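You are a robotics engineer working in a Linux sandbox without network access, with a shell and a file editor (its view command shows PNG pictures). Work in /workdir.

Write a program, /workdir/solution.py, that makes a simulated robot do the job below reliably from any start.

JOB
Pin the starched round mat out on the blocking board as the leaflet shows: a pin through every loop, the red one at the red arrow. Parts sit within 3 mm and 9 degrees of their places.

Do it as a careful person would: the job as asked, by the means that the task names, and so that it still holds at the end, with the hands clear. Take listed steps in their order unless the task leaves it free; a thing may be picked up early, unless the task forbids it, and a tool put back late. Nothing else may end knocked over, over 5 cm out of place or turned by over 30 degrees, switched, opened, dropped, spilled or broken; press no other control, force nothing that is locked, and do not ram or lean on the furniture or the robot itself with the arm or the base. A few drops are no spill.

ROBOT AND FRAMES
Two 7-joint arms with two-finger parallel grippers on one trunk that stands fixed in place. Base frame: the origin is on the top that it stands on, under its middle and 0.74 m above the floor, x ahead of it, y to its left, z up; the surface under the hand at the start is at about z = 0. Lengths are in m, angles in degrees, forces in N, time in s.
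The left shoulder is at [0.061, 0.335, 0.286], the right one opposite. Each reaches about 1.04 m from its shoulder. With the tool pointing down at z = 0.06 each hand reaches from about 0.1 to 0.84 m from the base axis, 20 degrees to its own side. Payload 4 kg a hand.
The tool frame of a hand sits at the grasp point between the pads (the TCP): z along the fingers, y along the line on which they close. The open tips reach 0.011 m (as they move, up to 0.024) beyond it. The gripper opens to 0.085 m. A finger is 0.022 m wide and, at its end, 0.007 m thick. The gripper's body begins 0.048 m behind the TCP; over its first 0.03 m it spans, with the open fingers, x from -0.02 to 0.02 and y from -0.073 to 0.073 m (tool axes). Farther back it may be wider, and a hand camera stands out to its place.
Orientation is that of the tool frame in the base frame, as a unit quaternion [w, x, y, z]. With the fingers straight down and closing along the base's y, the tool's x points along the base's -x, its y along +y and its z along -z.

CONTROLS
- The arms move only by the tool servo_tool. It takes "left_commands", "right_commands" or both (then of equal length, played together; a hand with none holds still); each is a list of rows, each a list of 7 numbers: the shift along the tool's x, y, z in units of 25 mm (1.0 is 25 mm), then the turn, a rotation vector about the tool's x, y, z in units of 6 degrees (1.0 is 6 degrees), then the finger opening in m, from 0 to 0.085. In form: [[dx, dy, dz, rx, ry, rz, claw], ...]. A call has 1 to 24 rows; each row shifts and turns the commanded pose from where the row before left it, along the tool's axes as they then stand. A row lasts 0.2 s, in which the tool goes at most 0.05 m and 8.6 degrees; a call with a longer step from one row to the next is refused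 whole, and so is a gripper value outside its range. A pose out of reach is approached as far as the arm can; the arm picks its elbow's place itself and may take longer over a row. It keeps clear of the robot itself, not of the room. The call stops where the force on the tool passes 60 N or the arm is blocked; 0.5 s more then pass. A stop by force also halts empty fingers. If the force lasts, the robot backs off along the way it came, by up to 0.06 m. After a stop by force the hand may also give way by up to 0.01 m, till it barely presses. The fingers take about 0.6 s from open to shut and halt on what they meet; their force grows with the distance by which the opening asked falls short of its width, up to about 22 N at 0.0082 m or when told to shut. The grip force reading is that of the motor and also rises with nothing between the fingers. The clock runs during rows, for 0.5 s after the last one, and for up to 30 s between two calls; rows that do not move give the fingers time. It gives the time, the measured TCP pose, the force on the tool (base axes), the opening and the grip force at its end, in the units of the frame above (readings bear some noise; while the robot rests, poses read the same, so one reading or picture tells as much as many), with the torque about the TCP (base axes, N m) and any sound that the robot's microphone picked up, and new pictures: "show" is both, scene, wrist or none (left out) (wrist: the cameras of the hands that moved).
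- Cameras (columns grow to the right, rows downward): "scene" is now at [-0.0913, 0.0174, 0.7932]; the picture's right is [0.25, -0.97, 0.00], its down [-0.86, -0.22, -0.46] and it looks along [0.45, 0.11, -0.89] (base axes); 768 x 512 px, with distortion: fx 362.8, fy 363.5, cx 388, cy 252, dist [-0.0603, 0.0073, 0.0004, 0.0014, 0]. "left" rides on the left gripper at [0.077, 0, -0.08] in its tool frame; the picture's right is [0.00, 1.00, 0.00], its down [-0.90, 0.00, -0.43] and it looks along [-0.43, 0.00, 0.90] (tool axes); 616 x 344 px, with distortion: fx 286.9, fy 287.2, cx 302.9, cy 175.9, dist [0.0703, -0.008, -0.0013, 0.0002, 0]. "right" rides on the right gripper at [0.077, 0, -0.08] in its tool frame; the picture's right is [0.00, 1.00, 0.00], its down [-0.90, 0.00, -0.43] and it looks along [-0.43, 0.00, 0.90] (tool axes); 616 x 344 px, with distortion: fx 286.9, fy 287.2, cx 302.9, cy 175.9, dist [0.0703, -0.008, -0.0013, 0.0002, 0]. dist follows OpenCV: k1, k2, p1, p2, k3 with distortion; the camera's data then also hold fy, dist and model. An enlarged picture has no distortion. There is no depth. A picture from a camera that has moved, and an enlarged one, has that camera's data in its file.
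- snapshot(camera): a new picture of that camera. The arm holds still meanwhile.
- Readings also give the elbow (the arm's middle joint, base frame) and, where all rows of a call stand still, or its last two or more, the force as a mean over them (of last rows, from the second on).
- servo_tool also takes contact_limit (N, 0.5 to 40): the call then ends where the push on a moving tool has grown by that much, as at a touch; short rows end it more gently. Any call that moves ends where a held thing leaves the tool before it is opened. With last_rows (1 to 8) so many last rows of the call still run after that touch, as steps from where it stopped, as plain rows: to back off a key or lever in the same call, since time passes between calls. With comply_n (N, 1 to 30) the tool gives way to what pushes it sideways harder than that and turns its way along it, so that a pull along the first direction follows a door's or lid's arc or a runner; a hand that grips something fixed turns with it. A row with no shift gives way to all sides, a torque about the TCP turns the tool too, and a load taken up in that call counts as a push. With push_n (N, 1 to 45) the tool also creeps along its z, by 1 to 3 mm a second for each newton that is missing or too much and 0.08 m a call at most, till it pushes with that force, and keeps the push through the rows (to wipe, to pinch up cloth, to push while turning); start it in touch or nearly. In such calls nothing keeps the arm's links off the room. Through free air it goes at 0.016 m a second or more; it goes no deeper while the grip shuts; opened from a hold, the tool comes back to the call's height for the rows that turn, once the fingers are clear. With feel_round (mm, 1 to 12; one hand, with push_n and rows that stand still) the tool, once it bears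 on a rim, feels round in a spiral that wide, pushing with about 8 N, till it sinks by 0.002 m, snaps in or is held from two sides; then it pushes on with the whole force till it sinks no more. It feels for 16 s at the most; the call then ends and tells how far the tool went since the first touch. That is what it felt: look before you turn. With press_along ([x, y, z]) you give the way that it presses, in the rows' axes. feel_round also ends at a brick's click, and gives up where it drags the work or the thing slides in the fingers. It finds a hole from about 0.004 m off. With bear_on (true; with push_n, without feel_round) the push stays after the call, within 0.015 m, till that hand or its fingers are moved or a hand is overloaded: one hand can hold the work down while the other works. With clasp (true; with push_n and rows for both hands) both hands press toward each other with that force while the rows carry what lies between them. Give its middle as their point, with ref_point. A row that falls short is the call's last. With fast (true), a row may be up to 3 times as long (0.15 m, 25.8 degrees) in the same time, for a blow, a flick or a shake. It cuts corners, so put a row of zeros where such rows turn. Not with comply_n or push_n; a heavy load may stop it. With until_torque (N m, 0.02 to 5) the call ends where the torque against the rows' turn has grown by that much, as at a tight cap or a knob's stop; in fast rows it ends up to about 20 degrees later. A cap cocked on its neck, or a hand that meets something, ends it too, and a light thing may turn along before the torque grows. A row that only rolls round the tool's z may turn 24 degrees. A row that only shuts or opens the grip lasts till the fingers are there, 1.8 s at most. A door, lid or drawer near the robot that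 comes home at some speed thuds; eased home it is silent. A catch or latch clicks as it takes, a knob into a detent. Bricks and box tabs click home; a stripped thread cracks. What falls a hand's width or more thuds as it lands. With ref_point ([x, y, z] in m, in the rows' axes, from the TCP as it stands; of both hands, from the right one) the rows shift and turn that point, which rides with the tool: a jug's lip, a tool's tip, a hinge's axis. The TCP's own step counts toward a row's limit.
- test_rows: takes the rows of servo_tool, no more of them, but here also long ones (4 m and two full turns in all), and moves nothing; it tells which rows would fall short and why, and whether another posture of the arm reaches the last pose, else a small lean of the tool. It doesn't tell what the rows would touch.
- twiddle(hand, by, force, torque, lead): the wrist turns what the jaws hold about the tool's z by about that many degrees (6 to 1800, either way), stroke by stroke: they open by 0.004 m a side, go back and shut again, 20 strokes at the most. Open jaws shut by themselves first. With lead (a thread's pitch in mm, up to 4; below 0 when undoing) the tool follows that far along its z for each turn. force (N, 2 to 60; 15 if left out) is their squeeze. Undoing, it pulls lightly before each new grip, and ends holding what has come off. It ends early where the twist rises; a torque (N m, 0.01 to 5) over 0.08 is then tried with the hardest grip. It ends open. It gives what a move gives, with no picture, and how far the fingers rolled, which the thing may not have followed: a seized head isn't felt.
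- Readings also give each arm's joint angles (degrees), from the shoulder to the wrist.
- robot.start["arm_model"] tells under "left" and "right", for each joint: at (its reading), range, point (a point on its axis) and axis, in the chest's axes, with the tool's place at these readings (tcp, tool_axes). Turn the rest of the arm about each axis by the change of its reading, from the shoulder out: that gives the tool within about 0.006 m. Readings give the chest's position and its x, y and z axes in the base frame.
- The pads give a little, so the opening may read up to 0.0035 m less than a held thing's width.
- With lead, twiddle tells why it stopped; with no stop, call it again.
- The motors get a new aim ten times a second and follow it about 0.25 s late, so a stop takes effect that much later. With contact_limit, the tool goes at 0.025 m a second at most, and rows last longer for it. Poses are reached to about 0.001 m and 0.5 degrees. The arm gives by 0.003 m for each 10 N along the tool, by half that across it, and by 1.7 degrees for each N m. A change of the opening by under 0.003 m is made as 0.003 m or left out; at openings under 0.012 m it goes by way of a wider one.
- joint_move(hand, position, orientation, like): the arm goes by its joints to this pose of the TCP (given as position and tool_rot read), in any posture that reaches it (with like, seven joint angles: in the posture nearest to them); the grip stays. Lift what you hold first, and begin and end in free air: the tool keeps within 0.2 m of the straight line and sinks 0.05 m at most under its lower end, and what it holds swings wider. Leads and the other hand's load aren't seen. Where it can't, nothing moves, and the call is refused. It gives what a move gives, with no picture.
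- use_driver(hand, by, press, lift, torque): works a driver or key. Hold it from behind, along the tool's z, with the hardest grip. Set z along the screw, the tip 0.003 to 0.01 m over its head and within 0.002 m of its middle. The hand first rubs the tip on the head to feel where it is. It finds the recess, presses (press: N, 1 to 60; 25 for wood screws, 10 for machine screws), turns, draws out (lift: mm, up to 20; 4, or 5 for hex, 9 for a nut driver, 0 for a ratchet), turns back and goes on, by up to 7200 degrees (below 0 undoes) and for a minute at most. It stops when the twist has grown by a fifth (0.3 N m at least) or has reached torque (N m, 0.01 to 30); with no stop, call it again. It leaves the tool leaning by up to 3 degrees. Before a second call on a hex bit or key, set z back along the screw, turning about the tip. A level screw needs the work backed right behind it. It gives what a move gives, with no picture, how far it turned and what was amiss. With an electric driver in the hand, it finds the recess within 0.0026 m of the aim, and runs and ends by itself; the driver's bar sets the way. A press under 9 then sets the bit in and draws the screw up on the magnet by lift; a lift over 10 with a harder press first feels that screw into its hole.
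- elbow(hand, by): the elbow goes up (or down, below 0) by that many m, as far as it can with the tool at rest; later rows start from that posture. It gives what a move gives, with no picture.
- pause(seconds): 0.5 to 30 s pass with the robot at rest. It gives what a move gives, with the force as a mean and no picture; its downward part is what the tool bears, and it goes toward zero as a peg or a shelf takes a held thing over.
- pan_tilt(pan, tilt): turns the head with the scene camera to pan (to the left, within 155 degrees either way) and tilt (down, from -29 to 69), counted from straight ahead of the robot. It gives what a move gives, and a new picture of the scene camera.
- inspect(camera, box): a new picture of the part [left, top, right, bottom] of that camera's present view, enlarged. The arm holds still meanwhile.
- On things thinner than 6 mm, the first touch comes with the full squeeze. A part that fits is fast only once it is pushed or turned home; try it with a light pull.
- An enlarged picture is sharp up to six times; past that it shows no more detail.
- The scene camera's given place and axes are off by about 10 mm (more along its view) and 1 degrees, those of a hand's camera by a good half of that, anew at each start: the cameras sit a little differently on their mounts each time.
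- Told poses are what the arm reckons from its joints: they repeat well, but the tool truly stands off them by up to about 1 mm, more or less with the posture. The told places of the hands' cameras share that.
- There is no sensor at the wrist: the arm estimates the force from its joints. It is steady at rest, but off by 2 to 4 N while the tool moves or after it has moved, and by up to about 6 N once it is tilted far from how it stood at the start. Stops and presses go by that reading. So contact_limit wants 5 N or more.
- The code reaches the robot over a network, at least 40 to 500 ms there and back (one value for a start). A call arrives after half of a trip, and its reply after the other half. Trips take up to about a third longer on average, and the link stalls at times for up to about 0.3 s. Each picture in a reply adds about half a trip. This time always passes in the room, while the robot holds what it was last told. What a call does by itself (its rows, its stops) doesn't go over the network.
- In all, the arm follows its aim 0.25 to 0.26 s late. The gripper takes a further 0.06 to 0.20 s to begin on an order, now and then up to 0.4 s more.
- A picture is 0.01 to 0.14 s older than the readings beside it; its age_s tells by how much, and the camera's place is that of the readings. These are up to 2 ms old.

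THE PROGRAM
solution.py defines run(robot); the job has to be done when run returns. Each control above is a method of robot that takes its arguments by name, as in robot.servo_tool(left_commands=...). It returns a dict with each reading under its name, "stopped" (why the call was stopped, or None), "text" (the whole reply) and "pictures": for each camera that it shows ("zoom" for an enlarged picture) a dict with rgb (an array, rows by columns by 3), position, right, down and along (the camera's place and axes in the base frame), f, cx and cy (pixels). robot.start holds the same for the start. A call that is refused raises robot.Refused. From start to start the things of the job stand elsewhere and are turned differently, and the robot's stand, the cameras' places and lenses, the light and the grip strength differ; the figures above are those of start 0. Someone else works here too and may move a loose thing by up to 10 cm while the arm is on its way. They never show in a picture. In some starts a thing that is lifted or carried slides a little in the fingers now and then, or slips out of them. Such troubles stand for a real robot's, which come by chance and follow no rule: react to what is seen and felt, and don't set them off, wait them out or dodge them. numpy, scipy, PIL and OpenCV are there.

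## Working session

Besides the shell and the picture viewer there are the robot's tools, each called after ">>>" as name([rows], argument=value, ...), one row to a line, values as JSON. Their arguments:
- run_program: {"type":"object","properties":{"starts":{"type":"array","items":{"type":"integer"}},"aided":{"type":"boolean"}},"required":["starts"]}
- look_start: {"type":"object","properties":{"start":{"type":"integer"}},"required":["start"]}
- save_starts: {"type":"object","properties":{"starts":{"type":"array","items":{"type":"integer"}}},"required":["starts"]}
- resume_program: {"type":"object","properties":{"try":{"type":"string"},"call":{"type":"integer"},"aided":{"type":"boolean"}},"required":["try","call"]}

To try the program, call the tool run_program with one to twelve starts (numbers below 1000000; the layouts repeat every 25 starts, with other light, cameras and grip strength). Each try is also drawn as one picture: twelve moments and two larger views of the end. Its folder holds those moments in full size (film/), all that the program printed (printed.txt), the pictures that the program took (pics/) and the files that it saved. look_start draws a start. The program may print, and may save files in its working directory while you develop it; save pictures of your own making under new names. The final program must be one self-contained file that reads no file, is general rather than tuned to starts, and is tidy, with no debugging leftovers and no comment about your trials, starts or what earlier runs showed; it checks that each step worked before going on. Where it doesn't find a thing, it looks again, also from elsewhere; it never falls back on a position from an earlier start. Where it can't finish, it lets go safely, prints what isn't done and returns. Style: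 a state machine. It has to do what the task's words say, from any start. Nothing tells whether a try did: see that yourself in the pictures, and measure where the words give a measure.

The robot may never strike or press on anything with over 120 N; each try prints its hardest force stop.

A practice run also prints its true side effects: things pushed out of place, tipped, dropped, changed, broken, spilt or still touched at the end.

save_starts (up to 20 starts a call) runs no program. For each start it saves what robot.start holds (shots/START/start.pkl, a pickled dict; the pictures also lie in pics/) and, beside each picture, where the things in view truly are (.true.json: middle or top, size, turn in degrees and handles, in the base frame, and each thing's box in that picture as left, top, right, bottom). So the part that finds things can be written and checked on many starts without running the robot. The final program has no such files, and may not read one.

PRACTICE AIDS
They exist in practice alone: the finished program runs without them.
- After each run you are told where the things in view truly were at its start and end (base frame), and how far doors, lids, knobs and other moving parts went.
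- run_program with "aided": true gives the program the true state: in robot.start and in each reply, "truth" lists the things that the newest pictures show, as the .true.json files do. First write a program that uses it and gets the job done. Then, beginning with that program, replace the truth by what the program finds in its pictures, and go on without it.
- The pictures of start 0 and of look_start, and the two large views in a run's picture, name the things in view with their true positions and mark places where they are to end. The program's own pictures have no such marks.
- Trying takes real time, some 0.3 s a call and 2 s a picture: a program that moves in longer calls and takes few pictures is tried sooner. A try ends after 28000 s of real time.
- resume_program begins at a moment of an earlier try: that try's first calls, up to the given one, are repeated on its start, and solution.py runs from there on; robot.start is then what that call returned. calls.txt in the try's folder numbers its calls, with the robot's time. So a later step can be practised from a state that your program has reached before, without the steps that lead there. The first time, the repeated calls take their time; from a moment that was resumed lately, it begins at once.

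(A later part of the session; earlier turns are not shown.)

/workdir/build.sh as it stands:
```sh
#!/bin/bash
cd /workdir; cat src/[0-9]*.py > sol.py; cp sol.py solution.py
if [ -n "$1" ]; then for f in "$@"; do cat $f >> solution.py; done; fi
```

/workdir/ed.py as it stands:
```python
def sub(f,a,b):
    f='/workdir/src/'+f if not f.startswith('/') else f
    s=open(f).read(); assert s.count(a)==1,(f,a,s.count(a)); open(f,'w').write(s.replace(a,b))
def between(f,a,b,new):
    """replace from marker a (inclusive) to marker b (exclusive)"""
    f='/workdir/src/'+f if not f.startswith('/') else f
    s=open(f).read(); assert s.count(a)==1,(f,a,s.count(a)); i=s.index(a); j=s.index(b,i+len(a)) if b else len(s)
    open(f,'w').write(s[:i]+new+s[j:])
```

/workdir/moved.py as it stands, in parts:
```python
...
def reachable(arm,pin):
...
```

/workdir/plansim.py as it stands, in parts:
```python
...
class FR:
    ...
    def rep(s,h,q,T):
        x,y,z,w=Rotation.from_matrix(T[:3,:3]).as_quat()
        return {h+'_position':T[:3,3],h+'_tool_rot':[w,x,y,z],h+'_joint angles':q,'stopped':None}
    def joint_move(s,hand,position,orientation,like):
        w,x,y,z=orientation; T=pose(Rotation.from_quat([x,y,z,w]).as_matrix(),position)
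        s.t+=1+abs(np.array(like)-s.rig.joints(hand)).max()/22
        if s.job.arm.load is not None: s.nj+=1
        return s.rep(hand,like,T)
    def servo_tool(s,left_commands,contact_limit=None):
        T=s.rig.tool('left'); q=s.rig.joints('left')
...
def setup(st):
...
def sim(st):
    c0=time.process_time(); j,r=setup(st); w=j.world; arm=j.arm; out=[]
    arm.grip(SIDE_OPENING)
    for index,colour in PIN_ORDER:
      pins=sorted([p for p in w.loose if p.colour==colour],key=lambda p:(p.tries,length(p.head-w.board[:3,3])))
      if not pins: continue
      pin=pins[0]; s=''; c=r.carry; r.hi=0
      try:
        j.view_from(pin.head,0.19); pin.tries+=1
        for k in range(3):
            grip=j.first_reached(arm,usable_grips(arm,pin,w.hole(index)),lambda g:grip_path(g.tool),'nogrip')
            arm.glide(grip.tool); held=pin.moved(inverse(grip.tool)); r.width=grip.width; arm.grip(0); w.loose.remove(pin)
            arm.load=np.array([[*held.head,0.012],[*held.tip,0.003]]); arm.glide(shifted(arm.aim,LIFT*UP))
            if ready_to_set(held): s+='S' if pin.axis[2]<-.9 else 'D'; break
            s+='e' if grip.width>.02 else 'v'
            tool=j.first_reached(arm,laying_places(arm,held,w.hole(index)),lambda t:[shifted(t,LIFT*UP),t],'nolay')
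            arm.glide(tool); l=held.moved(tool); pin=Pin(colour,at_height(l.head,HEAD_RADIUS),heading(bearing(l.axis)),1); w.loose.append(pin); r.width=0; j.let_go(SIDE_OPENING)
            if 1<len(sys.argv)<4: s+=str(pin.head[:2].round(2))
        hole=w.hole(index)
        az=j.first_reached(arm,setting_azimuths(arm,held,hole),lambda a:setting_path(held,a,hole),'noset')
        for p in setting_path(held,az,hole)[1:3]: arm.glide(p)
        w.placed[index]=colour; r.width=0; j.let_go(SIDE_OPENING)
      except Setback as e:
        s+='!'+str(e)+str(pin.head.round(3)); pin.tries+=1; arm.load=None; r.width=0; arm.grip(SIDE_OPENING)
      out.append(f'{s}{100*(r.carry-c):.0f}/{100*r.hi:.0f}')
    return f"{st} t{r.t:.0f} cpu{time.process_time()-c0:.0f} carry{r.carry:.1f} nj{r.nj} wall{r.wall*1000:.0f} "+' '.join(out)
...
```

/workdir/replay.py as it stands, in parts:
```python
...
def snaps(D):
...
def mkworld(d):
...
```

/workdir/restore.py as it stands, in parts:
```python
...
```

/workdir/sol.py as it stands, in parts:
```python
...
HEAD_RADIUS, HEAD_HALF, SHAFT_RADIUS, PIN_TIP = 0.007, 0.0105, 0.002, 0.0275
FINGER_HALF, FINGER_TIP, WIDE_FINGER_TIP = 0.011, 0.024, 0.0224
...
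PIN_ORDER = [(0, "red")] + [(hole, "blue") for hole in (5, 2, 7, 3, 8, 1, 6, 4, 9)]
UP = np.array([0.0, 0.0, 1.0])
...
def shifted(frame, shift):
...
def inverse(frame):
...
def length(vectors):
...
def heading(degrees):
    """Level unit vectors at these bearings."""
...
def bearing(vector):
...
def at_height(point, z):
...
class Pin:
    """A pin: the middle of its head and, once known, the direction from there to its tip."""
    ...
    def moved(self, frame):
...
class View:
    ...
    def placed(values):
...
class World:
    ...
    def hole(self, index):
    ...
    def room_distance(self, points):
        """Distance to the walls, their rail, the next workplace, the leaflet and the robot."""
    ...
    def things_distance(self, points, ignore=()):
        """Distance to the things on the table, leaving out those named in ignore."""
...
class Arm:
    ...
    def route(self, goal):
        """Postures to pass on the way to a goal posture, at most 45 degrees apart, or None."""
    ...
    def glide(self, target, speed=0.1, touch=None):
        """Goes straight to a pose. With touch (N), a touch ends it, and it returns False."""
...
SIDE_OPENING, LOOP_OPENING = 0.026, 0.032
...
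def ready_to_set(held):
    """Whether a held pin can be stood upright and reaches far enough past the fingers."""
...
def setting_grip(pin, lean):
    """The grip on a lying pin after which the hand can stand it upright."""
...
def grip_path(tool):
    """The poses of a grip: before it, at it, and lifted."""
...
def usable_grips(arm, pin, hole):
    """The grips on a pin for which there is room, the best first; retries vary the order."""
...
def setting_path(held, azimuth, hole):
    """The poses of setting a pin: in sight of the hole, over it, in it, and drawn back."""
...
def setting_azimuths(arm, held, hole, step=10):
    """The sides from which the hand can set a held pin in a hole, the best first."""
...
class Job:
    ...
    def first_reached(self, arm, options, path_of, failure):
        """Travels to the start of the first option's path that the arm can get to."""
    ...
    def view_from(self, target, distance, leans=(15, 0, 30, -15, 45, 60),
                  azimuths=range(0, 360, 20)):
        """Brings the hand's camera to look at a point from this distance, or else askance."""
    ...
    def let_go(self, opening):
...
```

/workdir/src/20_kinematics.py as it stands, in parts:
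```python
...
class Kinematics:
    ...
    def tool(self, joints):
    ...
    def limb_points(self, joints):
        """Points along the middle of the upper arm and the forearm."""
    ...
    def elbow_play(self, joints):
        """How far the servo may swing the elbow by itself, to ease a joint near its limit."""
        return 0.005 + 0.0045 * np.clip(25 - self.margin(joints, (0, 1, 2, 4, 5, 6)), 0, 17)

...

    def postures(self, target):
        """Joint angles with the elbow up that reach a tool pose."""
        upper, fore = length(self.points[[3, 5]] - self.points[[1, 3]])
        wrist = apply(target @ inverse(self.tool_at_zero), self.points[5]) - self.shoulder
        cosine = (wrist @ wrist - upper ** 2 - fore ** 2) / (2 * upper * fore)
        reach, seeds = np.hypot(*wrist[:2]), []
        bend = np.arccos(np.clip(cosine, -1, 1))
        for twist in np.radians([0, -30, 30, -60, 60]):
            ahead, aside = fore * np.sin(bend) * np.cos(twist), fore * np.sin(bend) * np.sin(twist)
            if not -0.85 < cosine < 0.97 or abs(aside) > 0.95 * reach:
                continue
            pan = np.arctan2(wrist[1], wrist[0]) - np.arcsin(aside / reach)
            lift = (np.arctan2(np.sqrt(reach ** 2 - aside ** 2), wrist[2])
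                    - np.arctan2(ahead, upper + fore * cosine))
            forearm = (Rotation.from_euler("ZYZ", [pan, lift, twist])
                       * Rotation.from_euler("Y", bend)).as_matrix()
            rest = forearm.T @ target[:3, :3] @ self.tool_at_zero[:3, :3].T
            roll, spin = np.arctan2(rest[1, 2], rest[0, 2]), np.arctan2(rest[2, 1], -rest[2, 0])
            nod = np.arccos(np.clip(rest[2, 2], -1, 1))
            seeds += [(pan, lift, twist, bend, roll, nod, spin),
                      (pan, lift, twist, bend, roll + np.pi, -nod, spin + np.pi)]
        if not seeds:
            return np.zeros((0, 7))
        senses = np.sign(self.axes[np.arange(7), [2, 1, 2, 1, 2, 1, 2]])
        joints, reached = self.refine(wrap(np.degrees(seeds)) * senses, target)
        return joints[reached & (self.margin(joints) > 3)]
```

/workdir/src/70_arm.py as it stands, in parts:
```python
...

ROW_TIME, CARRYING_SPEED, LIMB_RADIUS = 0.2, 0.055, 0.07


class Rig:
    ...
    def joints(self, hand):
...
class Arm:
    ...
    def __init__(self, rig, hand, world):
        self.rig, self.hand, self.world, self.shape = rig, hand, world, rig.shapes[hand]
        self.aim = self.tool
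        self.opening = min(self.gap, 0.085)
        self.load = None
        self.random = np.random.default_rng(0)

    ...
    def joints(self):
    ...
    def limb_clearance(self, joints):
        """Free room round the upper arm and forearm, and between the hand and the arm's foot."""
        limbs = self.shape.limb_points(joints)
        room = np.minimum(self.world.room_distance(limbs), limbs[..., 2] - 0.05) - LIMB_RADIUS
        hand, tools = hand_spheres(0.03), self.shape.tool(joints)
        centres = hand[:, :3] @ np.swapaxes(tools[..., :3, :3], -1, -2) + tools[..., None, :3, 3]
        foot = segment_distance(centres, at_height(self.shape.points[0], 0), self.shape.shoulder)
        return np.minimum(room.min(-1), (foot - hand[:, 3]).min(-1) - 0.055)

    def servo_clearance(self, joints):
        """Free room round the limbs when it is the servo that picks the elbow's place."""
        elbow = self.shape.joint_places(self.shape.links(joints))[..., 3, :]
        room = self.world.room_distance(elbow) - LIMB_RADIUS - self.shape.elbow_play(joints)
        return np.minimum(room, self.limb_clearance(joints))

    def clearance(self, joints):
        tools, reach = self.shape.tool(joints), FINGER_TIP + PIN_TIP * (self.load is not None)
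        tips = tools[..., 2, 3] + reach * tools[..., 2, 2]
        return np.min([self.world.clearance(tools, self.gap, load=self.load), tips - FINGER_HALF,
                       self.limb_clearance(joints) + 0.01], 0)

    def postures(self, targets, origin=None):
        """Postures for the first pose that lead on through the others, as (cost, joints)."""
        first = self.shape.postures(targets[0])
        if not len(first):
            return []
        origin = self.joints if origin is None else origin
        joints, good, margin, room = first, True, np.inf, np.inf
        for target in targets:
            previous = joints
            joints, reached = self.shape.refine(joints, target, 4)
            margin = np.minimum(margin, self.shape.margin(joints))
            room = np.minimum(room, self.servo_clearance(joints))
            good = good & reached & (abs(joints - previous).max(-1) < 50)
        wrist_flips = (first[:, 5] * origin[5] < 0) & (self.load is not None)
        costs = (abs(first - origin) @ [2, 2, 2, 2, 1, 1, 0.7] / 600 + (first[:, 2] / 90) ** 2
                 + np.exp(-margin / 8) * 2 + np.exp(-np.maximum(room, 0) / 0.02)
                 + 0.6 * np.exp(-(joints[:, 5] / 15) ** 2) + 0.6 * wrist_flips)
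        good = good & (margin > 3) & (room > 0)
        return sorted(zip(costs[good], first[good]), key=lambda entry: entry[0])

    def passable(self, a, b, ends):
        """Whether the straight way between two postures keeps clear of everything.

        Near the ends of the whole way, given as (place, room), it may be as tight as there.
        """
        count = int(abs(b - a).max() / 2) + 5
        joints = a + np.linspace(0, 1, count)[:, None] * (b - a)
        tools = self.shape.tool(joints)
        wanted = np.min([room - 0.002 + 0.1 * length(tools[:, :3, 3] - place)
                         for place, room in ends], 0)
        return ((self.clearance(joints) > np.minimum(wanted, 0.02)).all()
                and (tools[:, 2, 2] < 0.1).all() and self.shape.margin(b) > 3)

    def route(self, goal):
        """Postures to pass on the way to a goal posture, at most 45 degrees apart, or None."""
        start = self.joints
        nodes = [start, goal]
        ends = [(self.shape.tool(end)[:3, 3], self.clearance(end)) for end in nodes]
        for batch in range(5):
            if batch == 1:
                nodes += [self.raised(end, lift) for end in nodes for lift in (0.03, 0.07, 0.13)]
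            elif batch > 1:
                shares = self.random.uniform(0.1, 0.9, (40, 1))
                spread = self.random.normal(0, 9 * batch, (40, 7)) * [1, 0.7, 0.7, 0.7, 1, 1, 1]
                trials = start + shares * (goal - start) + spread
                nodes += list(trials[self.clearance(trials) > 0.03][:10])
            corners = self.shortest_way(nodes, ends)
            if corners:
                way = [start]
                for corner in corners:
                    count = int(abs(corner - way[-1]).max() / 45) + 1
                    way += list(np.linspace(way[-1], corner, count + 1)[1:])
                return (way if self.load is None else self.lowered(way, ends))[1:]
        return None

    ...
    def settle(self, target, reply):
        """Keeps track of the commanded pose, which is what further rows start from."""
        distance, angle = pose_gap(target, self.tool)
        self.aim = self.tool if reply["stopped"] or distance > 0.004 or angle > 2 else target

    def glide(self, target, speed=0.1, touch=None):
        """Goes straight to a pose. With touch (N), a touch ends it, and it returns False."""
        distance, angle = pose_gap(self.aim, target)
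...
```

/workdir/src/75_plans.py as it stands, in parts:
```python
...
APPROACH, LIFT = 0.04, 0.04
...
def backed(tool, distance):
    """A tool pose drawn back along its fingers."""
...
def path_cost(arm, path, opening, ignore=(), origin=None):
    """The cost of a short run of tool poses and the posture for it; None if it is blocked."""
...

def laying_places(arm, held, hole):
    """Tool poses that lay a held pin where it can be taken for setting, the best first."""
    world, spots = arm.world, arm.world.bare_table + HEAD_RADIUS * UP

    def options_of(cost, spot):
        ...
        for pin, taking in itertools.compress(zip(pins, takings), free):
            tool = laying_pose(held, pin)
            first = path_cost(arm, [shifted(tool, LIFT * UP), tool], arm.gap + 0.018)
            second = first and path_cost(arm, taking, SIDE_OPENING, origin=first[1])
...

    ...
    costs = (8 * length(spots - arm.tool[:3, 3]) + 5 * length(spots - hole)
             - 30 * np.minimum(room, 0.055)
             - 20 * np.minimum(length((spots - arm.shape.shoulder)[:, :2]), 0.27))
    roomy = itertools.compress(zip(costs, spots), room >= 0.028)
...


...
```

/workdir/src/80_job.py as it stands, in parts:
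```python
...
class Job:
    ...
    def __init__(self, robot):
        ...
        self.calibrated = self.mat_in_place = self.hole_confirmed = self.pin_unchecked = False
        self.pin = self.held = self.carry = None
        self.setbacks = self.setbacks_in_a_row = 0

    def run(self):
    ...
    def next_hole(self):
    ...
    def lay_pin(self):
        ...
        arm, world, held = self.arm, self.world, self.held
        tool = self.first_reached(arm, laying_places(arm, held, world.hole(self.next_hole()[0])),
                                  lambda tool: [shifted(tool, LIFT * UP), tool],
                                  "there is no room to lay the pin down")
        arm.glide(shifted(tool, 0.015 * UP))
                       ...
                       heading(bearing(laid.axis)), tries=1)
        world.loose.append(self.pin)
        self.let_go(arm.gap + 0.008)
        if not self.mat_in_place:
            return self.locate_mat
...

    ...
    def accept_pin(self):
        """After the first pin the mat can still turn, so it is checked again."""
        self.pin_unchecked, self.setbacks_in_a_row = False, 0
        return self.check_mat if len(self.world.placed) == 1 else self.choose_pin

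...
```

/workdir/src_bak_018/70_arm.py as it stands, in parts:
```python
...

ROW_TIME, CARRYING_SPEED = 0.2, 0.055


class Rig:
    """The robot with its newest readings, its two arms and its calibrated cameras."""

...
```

```bash
cd /workdir && export OMP_NUM_THREADS=1 OPENBLAS_NUM_THREADS=1 && python - <<'EOF'
from ed import *
sub('75_plans.py','''def laying_places(''','''def laying_path(tool):
    return [shifted(tool, LIFT * UP), tool, backed(tool, APPROACH)]


def laying_places(''')
sub('75_plans.py','path_cost(arm, [shifted(tool, LIFT * UP), tool], arm.gap + 0.018)','path_cost(arm, laying_path(tool), arm.gap + 0.018)')
sub('80_job.py','''                                  lambda tool: [shifted(tool, LIFT * UP), tool],
                                  "there is no room to lay the pin down")''','''                                  laying_path, "there is no room to lay the pin down")''')
between('70_arm.py','    def clearance(self, joints):','    def postures','''    def clearances(self, joints):
        """Free room round the hand and round the limbs, side by side."""
        tools, reach = self.shape.tool(joints), FINGER_TIP + PIN_TIP * (self.load is not None)
        tips = tools[..., 2, 3] + reach * tools[..., 2, 2]
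        hand = np.minimum(self.world.clearance(tools, self.gap, load=self.load), tips - FINGER_HALF)
        return np.stack([hand, self.limb_clearance(joints) + 0.005], -1)

''')
sub('70_arm.py','0.1 * length(tools[:, :3, 3] - place)\n','0.1 * length(tools[:, None, :3, 3] - place)\n')
sub('70_arm.py','((self.clearance(joints) >','((self.clearances(joints) >')
sub('70_arm.py','self.clearance(end))','self.clearances(end))')
sub('70_arm.py','self.clearance(trials) > 0.03','self.clearances(trials).min(1) > 0.03')
sub('20_kinematics.py','return 0.005 + 0.0045','return 0.01 + 0.0045')
EOF
./build.sh; python lint.py | grep -v trial; python - <<'EOF'
from restore import *
for D in sorted(glob.glob('runs/01[1-8]*')+glob.glob('runs/020*')):
    if not os.path.exists(D+'/snap.pkl'): continue
    w=mkworld(snaps(D)[-1][2])
    if len(w.walls)<2: continue
    (A,far),(S,side)=w.walls; b=bearing(A); b0=round(b/45)*45
    S0=heading(b0+90.); A0=heading(b0+0.)
    at=lambda x:(side-(x*A0)@S)/(S0@S)
    print(D[5:],round(b-b0,2),round(far,3),np.round([at(far-.6),at(far-.45),at(far-.3)],3),end=' | ')
EOF
sed -n '/^def find_walls/,/^def find_leaflet/p' src/40_room.py
```

```text
never read: ['_', '__init__']
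undefined: set()
look 1819 print(f"{state.__name__}: {setback}")
look 2372 print("Not done: " + "; ".join(undone) if undone else "Done: the mat is pinned out.")
011_start1 0.5 0.749 [0.588 0.59  0.591] | 011_start11 0.0 0.749 [0.735 0.735 0.735] | 011_start20 0.0 0.699 [0.787 0.787 0.787] | 011_start3 0.0 0.749 [0.539 0.539 0.539] | 011_start6 0.0 0.749 [0.539 0.539 0.539] | 011_start7 0.0 0.699 [0.789 0.789 0.789] | 012_start10 0.0 0.747 [0.539 0.539 0.539] | 012_start12 -0.5 0.747 [0.544 0.542 0.541] | 012_start13 0.5 0.749 [0.536 0.538 0.539] | 012_start14 -0.5 0.747 [0.542 0.54  0.539] | 012_start17 -0.5 0.747 [0.542 0.54  0.539] | 012_start2 -0.5 0.747 [0.542 0.54  0.539] | 012_start23 -0.5 0.749 [0.542 0.54  0.539] | 012_start24 -0.5 0.695 [0.54  0.539 0.538] | 012_start4 0.0 0.749 [0.539 0.539 0.539] | 012_start5 -0.5 0.743 [0.592 0.59  0.589] | 012_start8 0.5 0.549 [0.637 0.638 0.639] | 012_start9 0.0 0.747 [0.537 0.537 0.537] | 013_start15 -0.5 0.749 [0.542 0.54  0.539] | 013_start16 -1.0 0.745 [0.643 0.64  0.637] | 013_start18 0.0 0.747 [0.539 0.539 0.539] | 013_start19 0.0 0.749 [0.539 0.539 0.539] | 013_start22 -0.5 0.745 [0.542 0.54  0.539] | 013_start29 -0.5 0.747 [0.544 0.542 0.541] | 015_start103 0.0 0.749 [0.539 0.539 0.539] | 015_start104 0.0 0.745 [0.539 0.539 0.539] | 015_start106 1.5 0.751 [0.533 0.537 0.541] | 015_start109 0.5 0.749 [0.538 0.54  0.541] | 015_start111 0.0 0.747 [0.737 0.737 0.737] | 016_start100 0.5 0.749 [0.538 0.54  0.541] | 016_start103 0.0 0.747 [0.539 0.539 0.539] | 016_start107 0.0 0.695 [0.787 0.787 0.787] | 016_start108 0.5 0.549 [0.635 0.636 0.637] | 017_start100 0.5 0.749 [0.538 0.54  0.541] | 017_start101 -0.5 0.745 [0.59  0.588 0.587] | 017_start108 0.5 0.549 [0.637 0.638 0.639] | 018_start100 0.5 0.749 [0.536 0.538 0.539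] | 018_start101 -0.5 0.745 [0.59  0.588 0.587] | 018_start108 0.5 0.549 [0.637 0.638 0.639] | 020_start114 -0.5 0.747 [0.542 0.54  0.539] | 020_start122 -1.0 0.747 [0.545 0.542 0.539] | def find_walls(view, board):
    """The walls along the table's far and left edges, as (outward direction, distance)."""
    points = grid(at_height(AREA_MIDDLE, 0), AREA_HALF + 0.1, 0.004)
    table = view.sample(table_mask(view, board) * view.open, points)
    plain = view.sees(points) & (view.sample(view.strength, points) < 0.45)
    plain = cv2.erode(plain.astype(np.uint8), np.ones((7, 7))) > 0
    tone = cv2.GaussianBlur(view.sample(view.light + 3 * view.warmth, points), (0, 0), 1.2)
    rise = np.stack(np.gradient(tone)[::-1] + (0 * tone,), -1)
    rim = plain & (length(rise) > 0.02) & (cv2.blur(table, (9, 9)) > 0.15)
    rim_points, rise, surface = points[rim], rise[rim], points[opened(table > 0.5, 15) > 0]
    if len(rim_points) < 100:
        return None
    bins = np.arange(-1.5, 1.5, 0.002)

    def edge(direction):
        """The line with the clearest step from table to wall and little table beyond it."""
        weights = np.minimum(length(rise), 0.12) * (unit(rise) @ direction > 0.9)
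        steps = np.histogram(rim_points @ direction, bins, weights=weights)[0]
        beyond = np.cumsum(np.histogram(surface @ direction, bins)[0][::-1])[::-1]
        scores = np.convolve(steps, np.hanning(9), "same") * (beyond < 0.06 * len(surface))
        return scores.max(), bins[np.argmax(scores)] + 0.001

    yaw = max(np.arange(-60, 30, 0.5),
              key=lambda yaw: sum(edge(heading(yaw + side))[0] for side in (0, 90, 180)))
    return [(heading(yaw + side), edge(heading(yaw + side))[1]) for side in (0, 90)]


def find_neighbour(view, board, walls):
    """How far toward the left wall the wooden parts of the next workplace reach."""
    (ahead, far), (aside, _) = walls
    points = grid(at_height(board[:3, 3], 0), 0.8, 0.01)
    wooden = view.sample(opened(view.mask("wood"), 5) * view.open, points) > 0.5
    beside = ((points - board[:3, 3]) @ aside < -0.38) & (abs(points @ ahead - far + 0.35) < 0.3)
    return (points @ aside)[wooden & beside].max(initial=-2.0)


def find_leaflet(view, board, far_wall):
```

```bash
cd /workdir && export OMP_NUM_THREADS=1 OPENBLAS_NUM_THREADS=1 && python - <<'EOF'
from ed import *
sub('70_arm.py','ROW_TIME, CARRYING_SPEED, LIMB_RADIUS = 0.2, 0.055, 0.07\n','''ROW_TIME, CARRYING_SPEED = 0.2, 0.055

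# How thick the upper arm and forearm are taken to be, at first and once one has touched something.
LIMB_RADIUS, WARY_LIMB_RADIUS = 0.07, 0.09
''')
sub('70_arm.py','''        self.load = None
''','''        self.load, self.radius = None, LIMB_RADIUS
''')
sub('70_arm.py','- 0.05) - LIMB_RADIUS','- 0.05) - self.radius')
sub('70_arm.py','(elbow) - LIMB_RADIUS','(elbow) - self.radius')
sub('70_arm.py','''or angle > 2 else target
''','''or angle > 2 else target
        if "leant on" in reply["text"]:
            self.radius = WARY_LIMB_RADIUS
''')
sub('70_arm.py','"""Keeps track of the commanded pose, which is what further rows start from."""','"""Keeps track of the commanded pose, which further rows start from, and of touches."""')
sub('/workdir/plansim.py',"'stopped':None}","'stopped':None,'text':''}")
sub('/workdir/plansim.py',"lambda t:[shifted(t,LIFT*UP),t]","laying_path")
sub('/workdir/plansim.py',"        if s.job.arm.load is not None: s.nj+=1\n","        if s.job.arm.load is not None: s.nj+=1\n        if hand=='left' and s.t>15: s.wall=min([s.wall]+[(d-s.rig.shapes[hand].limb_points(np.linspace(s.rig.joints(hand),like,15))@o).min()-.06 for o,d in s.job.world.walls])\n")
EOF
./build.sh; python lint.py | grep -v trial; (time python plansim.py) > /tmp/plan_after.txt 2>&1; cut -c1-170 /tmp/plan_after.txt
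```

```text
never read: ['_', '__init__']
undefined: set()
look 1824 print(f"{state.__name__}: {setback}")
look 2377 print("Not done: " + "; ".join(undone) if undone else "Done: the mat is pinned out.")
0 t548 cpu26 carry5.0 nj21 wall37 D46/10 D23/10 vD45/10 D45/13 S33/10 S47/13 D59/11 D54/15 D47/10 eD104/13
1 t524 cpu26 carry4.8 nj16 wall27 vD52/10 D36/10 vD52/10 S25/10 S47/10 S37/10 vD58/10 D48/16 vD57/10 vD67/11
2 t531 cpu29 carry4.5 nj20 wall66 vD46/10 vD47/10 S21/10 S43/13 S27/10 S48/12 D42/11 S56/16 vD57/11 D60/13
3 t621 cpu36 carry6.2 nj23 wall27 S33/10 eD74/10 eD63/10 S45/12 eD58/10 D54/13 vD101/10 D60/16 D43/16 vD90/10
4 t467 cpu27 carry4.5 nj10 wall84 S35/11 eD55/10 vD92/11 S42/11 S26/10 S48/12 S33/12 D33/12 D39/10 D49/10
5 t570 cpu36 carry5.0 nj15 wall47 S34/10 D33/10 S44/10 S24/10 eD77/10 S30/10 eD96/11 vD51/10 vD106/16
6 t586 cpu43 carry5.6 nj21 wall66 D33/10 eD69/10 eD80/14 S44/13 eD41/10 S46/10 S35/12 D57/13 vD65/10 vD93/10
7 t564 cpu54 carry5.7 nj27 wall50 vD41/10 eD81/10 S28/10 D45/11 !nogrip[0.467 0.618 0.007]0/0 vD73/10 vD66/16 vD86/19 vD82/10 vD65/11
8 t604 cpu34 carry6.0 nj21 wall34 vD42/10 vD53/10 vD67/13 S24/10 D50/11 S29/10 vD64/12 D40/10 eD178/31 D53/10
9 t589 cpu39 carry5.7 nj28 wall16 S35/10 vD73/11 vD35/10 S45/10 vD40/10 S48/10 D35/10 D68/16 vD78/14 vD111/17
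10 t607 cpu31 carry5.0 nj23 wall23 S35/11 S38/10 S23/10 S43/10 vD44/10 vD63/13 vD51/10 vD102/13 D37/10 vD60/10
11 t601 cpu42 carry6.0 nj22 wall38 D33/10 S41/10 D29/10 S51/12 S34/10 D50/12 vD60/10 vD143/19 eD54/10 vD108/11
12 t667 cpu44 carry5.7 nj30 wall26 S26/10 vD139/19 D29/10 D37/10 S44/12 D47/10 eD53/10 D61/13 vD90/14 eD47/10
13 t621 cpu36 carry5.4 nj22 wall29 D33/10 eD83/13 S20/10 vD50/10 D30/10 S52/17 vD42/10 D68/16 vD61/10 eD99/12
14 t578 cpu45 carry5.4 nj22 wall18 eD78/10 D43/10 S24/10 S48/11 S30/10 vD75/14 vD37/10 vD85/10 vD57/13 vD60/10
15 t652 cpu39 carry5.7 nj20 wall47 D41/10 vD43/10 eD40/10 S45/12 S29/10 S48/11 vD46/10 vD94/13 vD52/10 eD132/34
16 t518 cpu40 carry5.0 nj28 wall18 S36/10 vD78/13 vD34/10 S46/13 S30/10 eD91/11 vD82/25 vD103/16
17 t641 cpu41 carry5.3 nj22 wall21 vD93/10 D47/11 D29/10 vD42/10 vD59/13 vD52/10 S34/10 vD58/11 eD72/13 D43/10
18 t523 cpu22 carry4.7 nj16 wall23 S38/10 D28/10 vD31/10 S47/12 D31/10 S50/12 S33/10 vD90/16 vD59/10 D61/13
19 t521 cpu36 carry5.3 nj15 wall27 S36/11 vD57/10 S21/10 S42/13 S26/10 S45/10 D49/13 vD99/11 eD66/11 vD88/17
20 t574 cpu40 carry5.1 nj22 wall69 S37/10 vD47/10 vD33/10 S50/12 S28/10 S51/12 vD56/12 D65/14 vD73/15 vD72/11
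21 t620 cpu36 carry5.0 nj17 wall37 S30/10 S40/10 S24/10 vD72/10 S37/13 vD85/10 vD50/10 D41/16 eD59/10 vD65/11
22 t696 cpu58 carry6.8 nj25 wall35 S37/11 vD72/13 S24/10 S45/10 vvD92/12 D91/25 D53/12 vD104/42 vD81/10 eD78/12
23 t667 cpu46 carry6.4 nj17 wall39 S38/10 vD46/10 S23/10 S44/10 eD51/10 vD168/31 vD81/10 vD78/10 D39/10 vD68/13
24 t495 cpu37 carry4.9 nj13 wall72 S38/11 D46/10 S26/10 S47/12 S33/10 vvD91/13 S32/10 D57/13 vD124/11

real	8m3.902s
user	15m33.907s
sys	0m6.672s
```

```bash
cd /workdir && export OMP_NUM_THREADS=1 OPENBLAS_NUM_THREADS=1 && cat > scatter.py <<'EOF'
from plansim import *
from moved import reachable
def chain(j,r,pin,index):
    arm,w=j.arm,j.world; s=''; held=None; hole=w.hole(index); look=True
    for k in range(8):
      try:
        if held is None:
            if look: pin.tries+=1; j.view_from(pin.head,0.19)
            grip=j.first_reached(arm,usable_grips(arm,pin,hole),lambda g:grip_path(g.tool),'G')
            arm.glide(grip.tool); held=pin.moved(inverse(grip.tool)); r.width=grip.width; arm.grip(0); w.loose.remove(pin)
            arm.load=np.array([[*held.head,0.012],[*held.tip,0.003]]); arm.glide(shifted(arm.aim,LIFT*UP))
            if ready_to_set(held):
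                az=j.first_reached(arm,setting_azimuths(arm,held,hole),lambda a:setting_path(held,a,hole),'S')
                for p in setting_path(held,az,hole)[1:3]: arm.glide(p)
                r.width=0; j.let_go(SIDE_OPENING); return s+'D'
        tool=j.first_reached(arm,laying_places(arm,held,hole),laying_path,'L'); s+='v'
        arm.glide(tool); l=held.moved(tool); pin=Pin('blue',at_height(l.head,HEAD_RADIUS),heading(bearing(l.axis)),1); w.loose.append(pin); r.width=0; j.let_go(SIDE_OPENING); held=None; look=False
      except Setback as e:
        s+='!'+str(e)[:14]; look=True
        if arm.tool[2,3]<.085: arm.glide(shifted(arm.aim,(.085-arm.tool[2,3])*UP))
    arm.load=None; r.width=0; arm.grip(SIDE_OPENING); return s+' FAIL'
def job(st):
    j,r=setup(st); w=j.world; arm=j.arm; arm.grip(SIDE_OPENING); pins=[p for p in w.loose]; w.loose=[]
    for i,c in PIN_ORDER[:-1]: w.placed[i]=c
    rng=np.random.default_rng(st+100*int(sys.argv[2])); out=[]; c0=time.process_time()
    while len(out)<int(sys.argv[1]):
        p=pins[rng.integers(len(pins))].head+rng.uniform(.02,.1)*heading(rng.uniform(0,360)) if len(out)%2 else w.board[:3,3]+rng.uniform(.15,.36)*heading(rng.uniform(0,360)); p[2]=HEAD_RADIUS
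        pin=Pin('blue',p,heading(rng.uniform(0,360)),0); w.loose=[]
        P=np.array([pin.head-.008*pin.axis,pin.head+.008*pin.axis,pin.tip]); R=np.array([.0069,.0069,.001])
        if (np.minimum(w.things_distance(P),w.room_distance(P)+.005)<R).any() or length((p-arm.shape.shoulder)[:2])<.06: continue
        w.loose=[pin]; s=chain(j,r,pin,9) if reachable(arm,pin) else 'UNREACH'
        out.append(s+(str(p[:2].round(3))+str(round(bearing(pin.axis))) if '!' in s or 'U' in s else ''))
    return f'{st} cpu{time.process_time()-c0:.0f} wall{r.wall*1000:.0f} '+' '.join(out)
if __name__=='__main__':
    from multiprocessing import Pool
    for l in Pool(2).imap(job,[int(a) for a in sys.argv[3:]] or range(25)): print(l,flush=True)
EOF
(time python scatter.py 12 0) > /tmp/scatter.txt 2>&1; cat /tmp/scatter.txt
```

```text
Still running in the background as job /tmp/bash_jobs.1000/220ebb04f8fd (pid 7040).
```

```bash
cat /tmp/scatter.txt
```

```text
0 cpu44 wall62 D D vD vD vD vD vD D vD vD vD vD
1 cpu33 wall49 D D D D vD vD vD vD vD D vD vD
2 cpu83 wall42 vD vD vD vvD vD vD vD D D vD vD vD
3 cpu46 wall33 vD vD vD vD vD vD vD vD vD D vD vD
4 cpu60 wall26 vD vD vD D vD D vD vD vD vD D vD
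5 cpu49 wall20 vD vD vD vD D D D vD vD D vD vD
6 cpu46 wall48 D D vD vD vD vD vD vD D vD vD vD
7 cpu97 wall23 vD D vD vD D vD vD vD D vD vD vD
8 cpu180 wall22 vD D vD D vD D vD vD vD vD vvvvvvvv FAIL vD
9 cpu46 wall24 vD D vD vD vD vD D D vD vD D vD
10 cpu54 wall46 vD vD vD vD vD vD vD vD D vD D vD
11 cpu83 wall37 D vD vD vD vD vD vD vD vD vD vD D
12 cpu82 wall41 vD D vD vD vD vD vD vD vD vD D vD
13 cpu55 wall25 vD vD vD D vD vD vD D vD D vvD vD
14 cpu89 wall50 vD vD D vD vD vD D vD vD vD vD vD
15 cpu100 wall36 vD vvD vD vD vD vD vD vD vD vvD vD vD
16 cpu94 wall25 vD vD D vD vD vD vD vD vD vD D vD
17 cpu59 wall32 vD D D vD vD vD D vD vD vD vD vD
18 cpu38 wall48 vD vD vD vD vD D vD D D vD D vD
19 cpu91 wall47 vD vvD vD vD vD vD vvD D vD vD vD vD
20 cpu48 wall47 vD vD D D D D UNREACH[0.276 0.191]-139 vD vD D vD vD
21 cpu326 wall19 vD vD vvvvvvvv FAIL vvvvvvvv FAIL vvvvvvvv FAIL D vD vD D vD vD vD
22 cpu71 wall41 vvD vD D vD vD vD D vD D vD D vD
23 cpu67 wall21 vD vD vD D D vD D D vD vD vD vD
24 cpu71 wall68 D vD vD vD vD vD D vD D vD D vD

real	17m55.557s
user	34m3.100s
sys	0m8.654s
```

```bash
cd /workdir && export OMP_NUM_THREADS=1 OPENBLAS_NUM_THREADS=1 && cat > dbg21.py <<'EOF'
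import sys; st=int(sys.argv[1]); sys.argv=['x',sys.argv[2],'0']
import scatter
from plansim import *
np.set_printoptions(precision=3,suppress=True,linewidth=160)
u0=scatter.usable_grips; N=[0]
def u(arm,pin,hole):
    g=setting_grip(pin,45); ps=arm.postures(grip_path(g.tool)); 
    print(pin.head,round(bearing(pin.axis)),'from',arm.joints.round(),'room',arm.world.clearance(np.array(grip_path(g.tool)),g.opening,[pin]).min().round(3),[(round(c,1),q.round(),arm.route(q) is not None) for c,q in ps[:3]],len(setting_azimuths(arm,pin.moved(inverse(g.tool)),hole,30)),flush=True)
    return u0(arm,pin,hole)
scatter.usable_grips=u
print(scatter.job(st))
EOF
timeout 500 python dbg21.py 21 3 > /tmp/o21 & timeout 500 python dbg21.py 8 11 > /tmp/o8; wait; tail -9 /tmp/o21; tail -9 /tmp/o8
```

```text
[0.075 0.457 0.007] 0 from [ -77.   35.  -29.  127. -155.  -55.  -13.] room 0.027 [] 6
[0.069 0.576 0.007] 0 from [ -40.   54.   -1.  116. -144.  -63.    6.] room 0.027 [(np.float64(1.7), array([-136.,   45.,   -0.,  125.,  141.,  -52.,   -9.]), False), (np.float64(1.7), array([-157.,   50.,  -30.,  124.,  -15.,   42.,  145.]), False), (np.float64(2.1), array([-157.,   50.,  -30.,  124.,  164.,  -42.,  -35.]), False)] 6
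[0.069 0.576 0.007] 0 from [ -39.   54.    0.  116. -145.  -63.    7.] room 0.027 [(np.float64(1.7), array([-136.,   45.,   -0.,  125.,  141.,  -52.,   -9.]), False), (np.float64(1.7), array([-157.,   50.,  -30.,  124.,  -15.,   42.,  145.]), False), (np.float64(2.1), array([-157.,   50.,  -30.,  124.,  164.,  -42.,  -35.]), False)] 6
[0.069 0.576 0.007] 0 from [ -39.   54.    0.  116. -145.  -63.    7.] room 0.027 [(np.float64(1.7), array([-136.,   45.,   -0.,  125.,  141.,  -52.,   -9.]), False), (np.float64(1.7), array([-157.,   50.,  -30.,  124.,  -15.,   42.,  145.]), False), (np.float64(2.1), array([-157.,   50.,  -30.,  124.,  164.,  -42.,  -35.]), False)] 6
[0.069 0.576 0.007] 0 from [ -39.   54.    0.  116. -145.  -63.    7.] room 0.027 [(np.float64(1.7), array([-136.,   45.,   -0.,  125.,  141.,  -52.,   -9.]), False), (np.float64(1.7), array([-157.,   50.,  -30.,  124.,  -15.,   42.,  145.]), False), (np.float64(2.1), array([-157.,   50.,  -30.,  124.,  164.,  -42.,  -35.]), False)] 6
[0.069 0.576 0.007] 0 from [ -39.   54.    0.  116. -145.  -63.    7.] room 0.027 [(np.float64(1.7), array([-136.,   45.,   -0.,  125.,  141.,  -52.,   -9.]), False), (np.float64(1.7), array([-157.,   50.,  -30.,  124.,  -15.,   42.,  145.]), False), (np.float64(2.1), array([-157.,   50.,  -30.,  124.,  164.,  -42.,  -35.]), False)] 6
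[0.069 0.576 0.007] 0 from [ -39.   54.    0.  116. -145.  -63.    7.] room 0.027 [(np.float64(1.7), array([-136.,   45.,   -0.,  125.,  141.,  -52.,   -9.]), False), (np.float64(1.7), array([-157.,   50.,  -30.,  124.,  -15.,   42.,  145.]), False), (np.float64(2.1), array([-157.,   50.,  -30.,  124.,  164.,  -42.,  -35.]), False)] 6
[0.069 0.576 0.007] 0 from [ -39.   54.    0.  116. -145.  -63.    7.] room 0.027 [(np.float64(1.7), array([-136.,   45.,   -0.,  125.,  141.,  -52.,   -9.]), False), (np.float64(1.7), array([-157.,   50.,  -30.,  124.,  -15.,   42.,  145.]), False), (np.float64(2.1), array([-157.,   50.,  -30.,  124.,  164.,  -42.,  -35.]), False)] 6
21 cpu133 wall37 vD vD vvvvvvvv FAIL
[0.009 0.1   0.007] 49 from [ 53.  29.   0. 136. -37.  41. 161.] room -0.111 [] 6
[0.047 0.173 0.007] 0 from [ 43.  59. -27. 111.   4.  67. 153.] room 0.027 [(np.float64(2.5), array([ 150.,   44.,   -0.,  132., -151.,  -48.,    2.]), False), (np.float64(2.8), array([ 172.,   48.,   30.,  133.,    5.,   42., -148.]), False)] 6
[0.06  0.158 0.007] 0 from [  8.  59. -30. 125.  -5.  48. 149.] room 0.019 [(np.float64(2.6), array([ 168.,   48.,   30.,  133.,    9.,   40., -148.]), False), (np.float64(3.5), array([ 168.,   48.,   30.,  133., -171.,  -40.,   32.]), False)] 6
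[0.06  0.158 0.007] 0 from [  8.  59. -29. 125.  -6.  48. 149.] room 0.019 [(np.float64(2.6), array([ 168.,   48.,   30.,  133.,    9.,   40., -148.]), False), (np.float64(3.5), array([ 168.,   48.,   30.,  133., -171.,  -40.,   32.]), False)] 6
[0.06  0.158 0.007] 0 from [  8.  59. -29. 125.  -6.  48. 149.] room 0.019 [(np.float64(2.6), array([ 168.,   48.,   30.,  133.,    9.,   40., -148.]), False), (np.float64(3.5), array([ 168.,   48.,   30.,  133., -171.,  -40.,   32.]), False)] 6
[0.06  0.158 0.007] 0 from [  8.  59. -29. 125.  -6.  48. 149.] room 0.019 [(np.float64(2.6), array([ 168.,   48.,   30.,  133.,    9.,   40., -148.]), False), (np.float64(3.5), array([ 168.,   48.,   30.,  133., -171.,  -40.,   32.]), False)] 6
[0.06  0.158 0.007] 0 from [  8.  59. -29. 125.  -6.  48. 149.] room 0.019 [(np.float64(2.6), array([ 168.,   48.,   30.,  133.,    9.,   40., -148.]), False), (np.float64(3.5), array([ 168.,   48.,   30.,  133., -171.,  -40.,   32.]), False)] 6
[0.06  0.158 0.007] 0 from [  8.  59. -29. 125.  -6.  48. 149.] room 0.019 [(np.float64(2.6), array([ 168.,   48.,   30.,  133.,    9.,   40., -148.]), False), (np.float64(3.5), array([ 168.,   48.,   30.,  133., -171.,  -40.,   32.]), False)] 6
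8 cpu212 wall22 vD D vD D vD D vD vD vD vD vvvvvvvv FAIL
```

```bash
cd /workdir && export OMP_NUM_THREADS=1 OPENBLAS_NUM_THREADS=1 && python - <<'EOF'
from ed import *
sub('70_arm.py','''                 + 0.6 * np.exp(-(joints[:, 5] / 15) ** 2) + 0.6 * wrist_flips)
''','''                 + 0.6 * np.exp(-(joints[:, 5] / 15) ** 2) + 0.6 * wrist_flips + swung_back / 10)
''')
sub('70_arm.py','''        costs = (abs(first - origin)''','''        swung_back = np.maximum(abs(first[:, 0]) - 100, 0)
        costs = (abs(first - origin)''')
sub('75_plans.py','''def laying_places(arm, held, hole):
    """Tool poses that lay a held pin where it can be taken for setting, the best first."""
''','''def laying_places(arm, held, hole, tried=()):
    """Tool poses that lay a held pin where it can be taken for setting, the best first.

    Places near those that were tried in vain come later.
    """
''')
sub('75_plans.py','''             - 30 * np.minimum(room, 0.055)
''','''             + 2 * sum(length(spots - place) < 0.1 for place in tried)
             - 30 * np.minimum(room, 0.055)
''')
sub('80_job.py','''        tool = self.first_reached(arm, laying_places(arm, held, world.hole(self.next_hole()[0])),
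                                  laying_path, "there is no room to lay the pin down")''','''        places = laying_places(arm, held, world.hole(self.next_hole()[0]), self.places_tried)
        tool = self.first_reached(arm, places, laying_path, "there is no room to lay the pin down")''')
sub('80_job.py','''        world.loose.append(self.pin)
''','''        world.loose.append(self.pin)
        self.places_tried.append(laid.head)
''')
sub('80_job.py','''        self.pin = self.held = self.carry = None
''','''        self.pin = self.held = self.carry = None
        self.places_tried = []
''')
sub('80_job.py','self.pin_unchecked, self.setbacks_in_a_row = False, 0','self.pin_unchecked, self.setbacks_in_a_row, self.places_tried = False, 0, []')
f='/workdir/scatter.py'
sub(f,"look=True\n    for","look=True; tried=[]\n    for")
sub(f,"laying_places(arm,held,hole),laying_path,'L'); s+='v'","laying_places(arm,held,hole,tried),laying_path,'L'); s+='v'; tried.append(held.moved(tool).head)")
EOF
./build.sh; python lint.py | grep -v trial; (time python scatter.py 12 0 21 8; python scatter.py 14 1) > /tmp/scatter.txt 2>&1; cat /tmp/scatter.txt
```

```text
never read: ['_', '__init__']
undefined: set()
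look 1830 print(f"{state.__name__}: {setback}")
look 2384 print("Not done: " + "; ".join(undone) if undone else "Done: the mat is pinned out.")
Still running in the background as job /tmp/bash_jobs.1000/9fae14dd5f3f (pid 7379).
```

```bash
cat /tmp/scatter.txt
```

```text
21 cpu102 wall19 vD vD vD vD vD D vD vD D vD vD vD
8 cpu89 wall22 vD D vD D vD D vD vD vD vD vD vD

real	1m44.829s
user	3m12.182s
sys	0m2.671s
0 cpu56 wall26 vD vD vD vD UNREACH[-0.011  0.101]-82 vD D vD vD vD vD vD vD vD
1 cpu74 wall28 vD vD D vD D D D D vD vD vvD UNREACH[0.632 0.475]82 vD D
2 cpu49 wall37 vD D D D vD D vD vD vD D vD vD D vD
3 cpu52 wall18 vD vD vD vD D vD vD D vD vD vD vD vD D
4 cpu53 wall47 vD D D vD vD vD vD D vD D vD D vD D
5 cpu76 wall23 vD vD vD vD vD vD D vD D vD D UNREACH[0.621 0.559]-95 vD D
6 cpu96 wall34 vD vD vD D vD D vD vD vvD vD vD vD D D
7 cpu153 wall26 vD vvD vD vD D vD vD D vD D vD vD vD D
8 cpu123 wall20 vD vD vD vD vD vD D vD vD D vD vD D vD
9 cpu63 wall17 D vD vD D vD vD vD D D vD vD vD vD vD
10 cpu66 wall40 vD vD vD vD vD D D vD D vD D vD vD D
11 cpu103 wall38 vD D vD vD vD vD D vD vD D vD vD vD vD
12 cpu67 wall31 D vD vD vD D vD vD vD vD vD vD D D vD
13 cpu134 wall21 vvD vD vD vvD vD vD vD vD vD D vD vD vD vvD
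14 cpu84 wall46 D vD vD vD vD vD vD vD D D vD vD vD vD
15 cpu69 wall17 D vD vD vD vD vD D vD vD vD vD vD D vD
16 cpu124 wall27 vD vD vD vD vD vD D vvD vD vD vD vD vD D
17 cpu48 wall31 vD vD D D vD vD vD vD vD vD vD vD vD D
18 cpu59 wall33 vD vD vD D vD D D vD D vD vD vD vD D
19 cpu62 wall27 D vD vD vD vD vD vD vD vD vD vD vD D D
20 cpu83 wall44 vD vD vD vD vD vD vD vD vD D vD vD vD vD
21 cpu108 wall18 vD vD vD D D vD vD vD vD vD vD vD D vD
22 cpu76 wall29 vD vD vD vD vD vD vD vD vD vD vD D vD D
23 cpu69 wall46 vD vD vD vD vD UNREACH[0.662 0.385]108 vD vD vD vD vD vD vD vD
24 cpu57 wall17 vD vD vD vD D vD vD vD vD vD vD vD vD vD
```

```bash
cd /workdir && python - <<'EOF'
from ed import *
sub('70_arm.py','''            self.radius = WARY_LIMB_RADIUS
''','''            print(f"The {self.hand} arm touched something and keeps farther off from now on.")
            self.radius = WARY_LIMB_RADIUS
''')
EOF
./build.sh; python lint.py | grep -v trial; cp -r src src_bak_022; cmp sol.py solution.py; md5sum solution.py
```

```text
never read: ['_', '__init__']
undefined: set()
look 1446 print(f"The {self.hand} arm touched something and keeps farther off from now on.")
look 1831 print(f"{state.__name__}: {setback}")
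look 2385 print("Not done: " + "; ".join(undone) if undone else "Done: the mat is pinned out.")
48ccd1a503594bfe88d7d908b807aa27  solution.py
```

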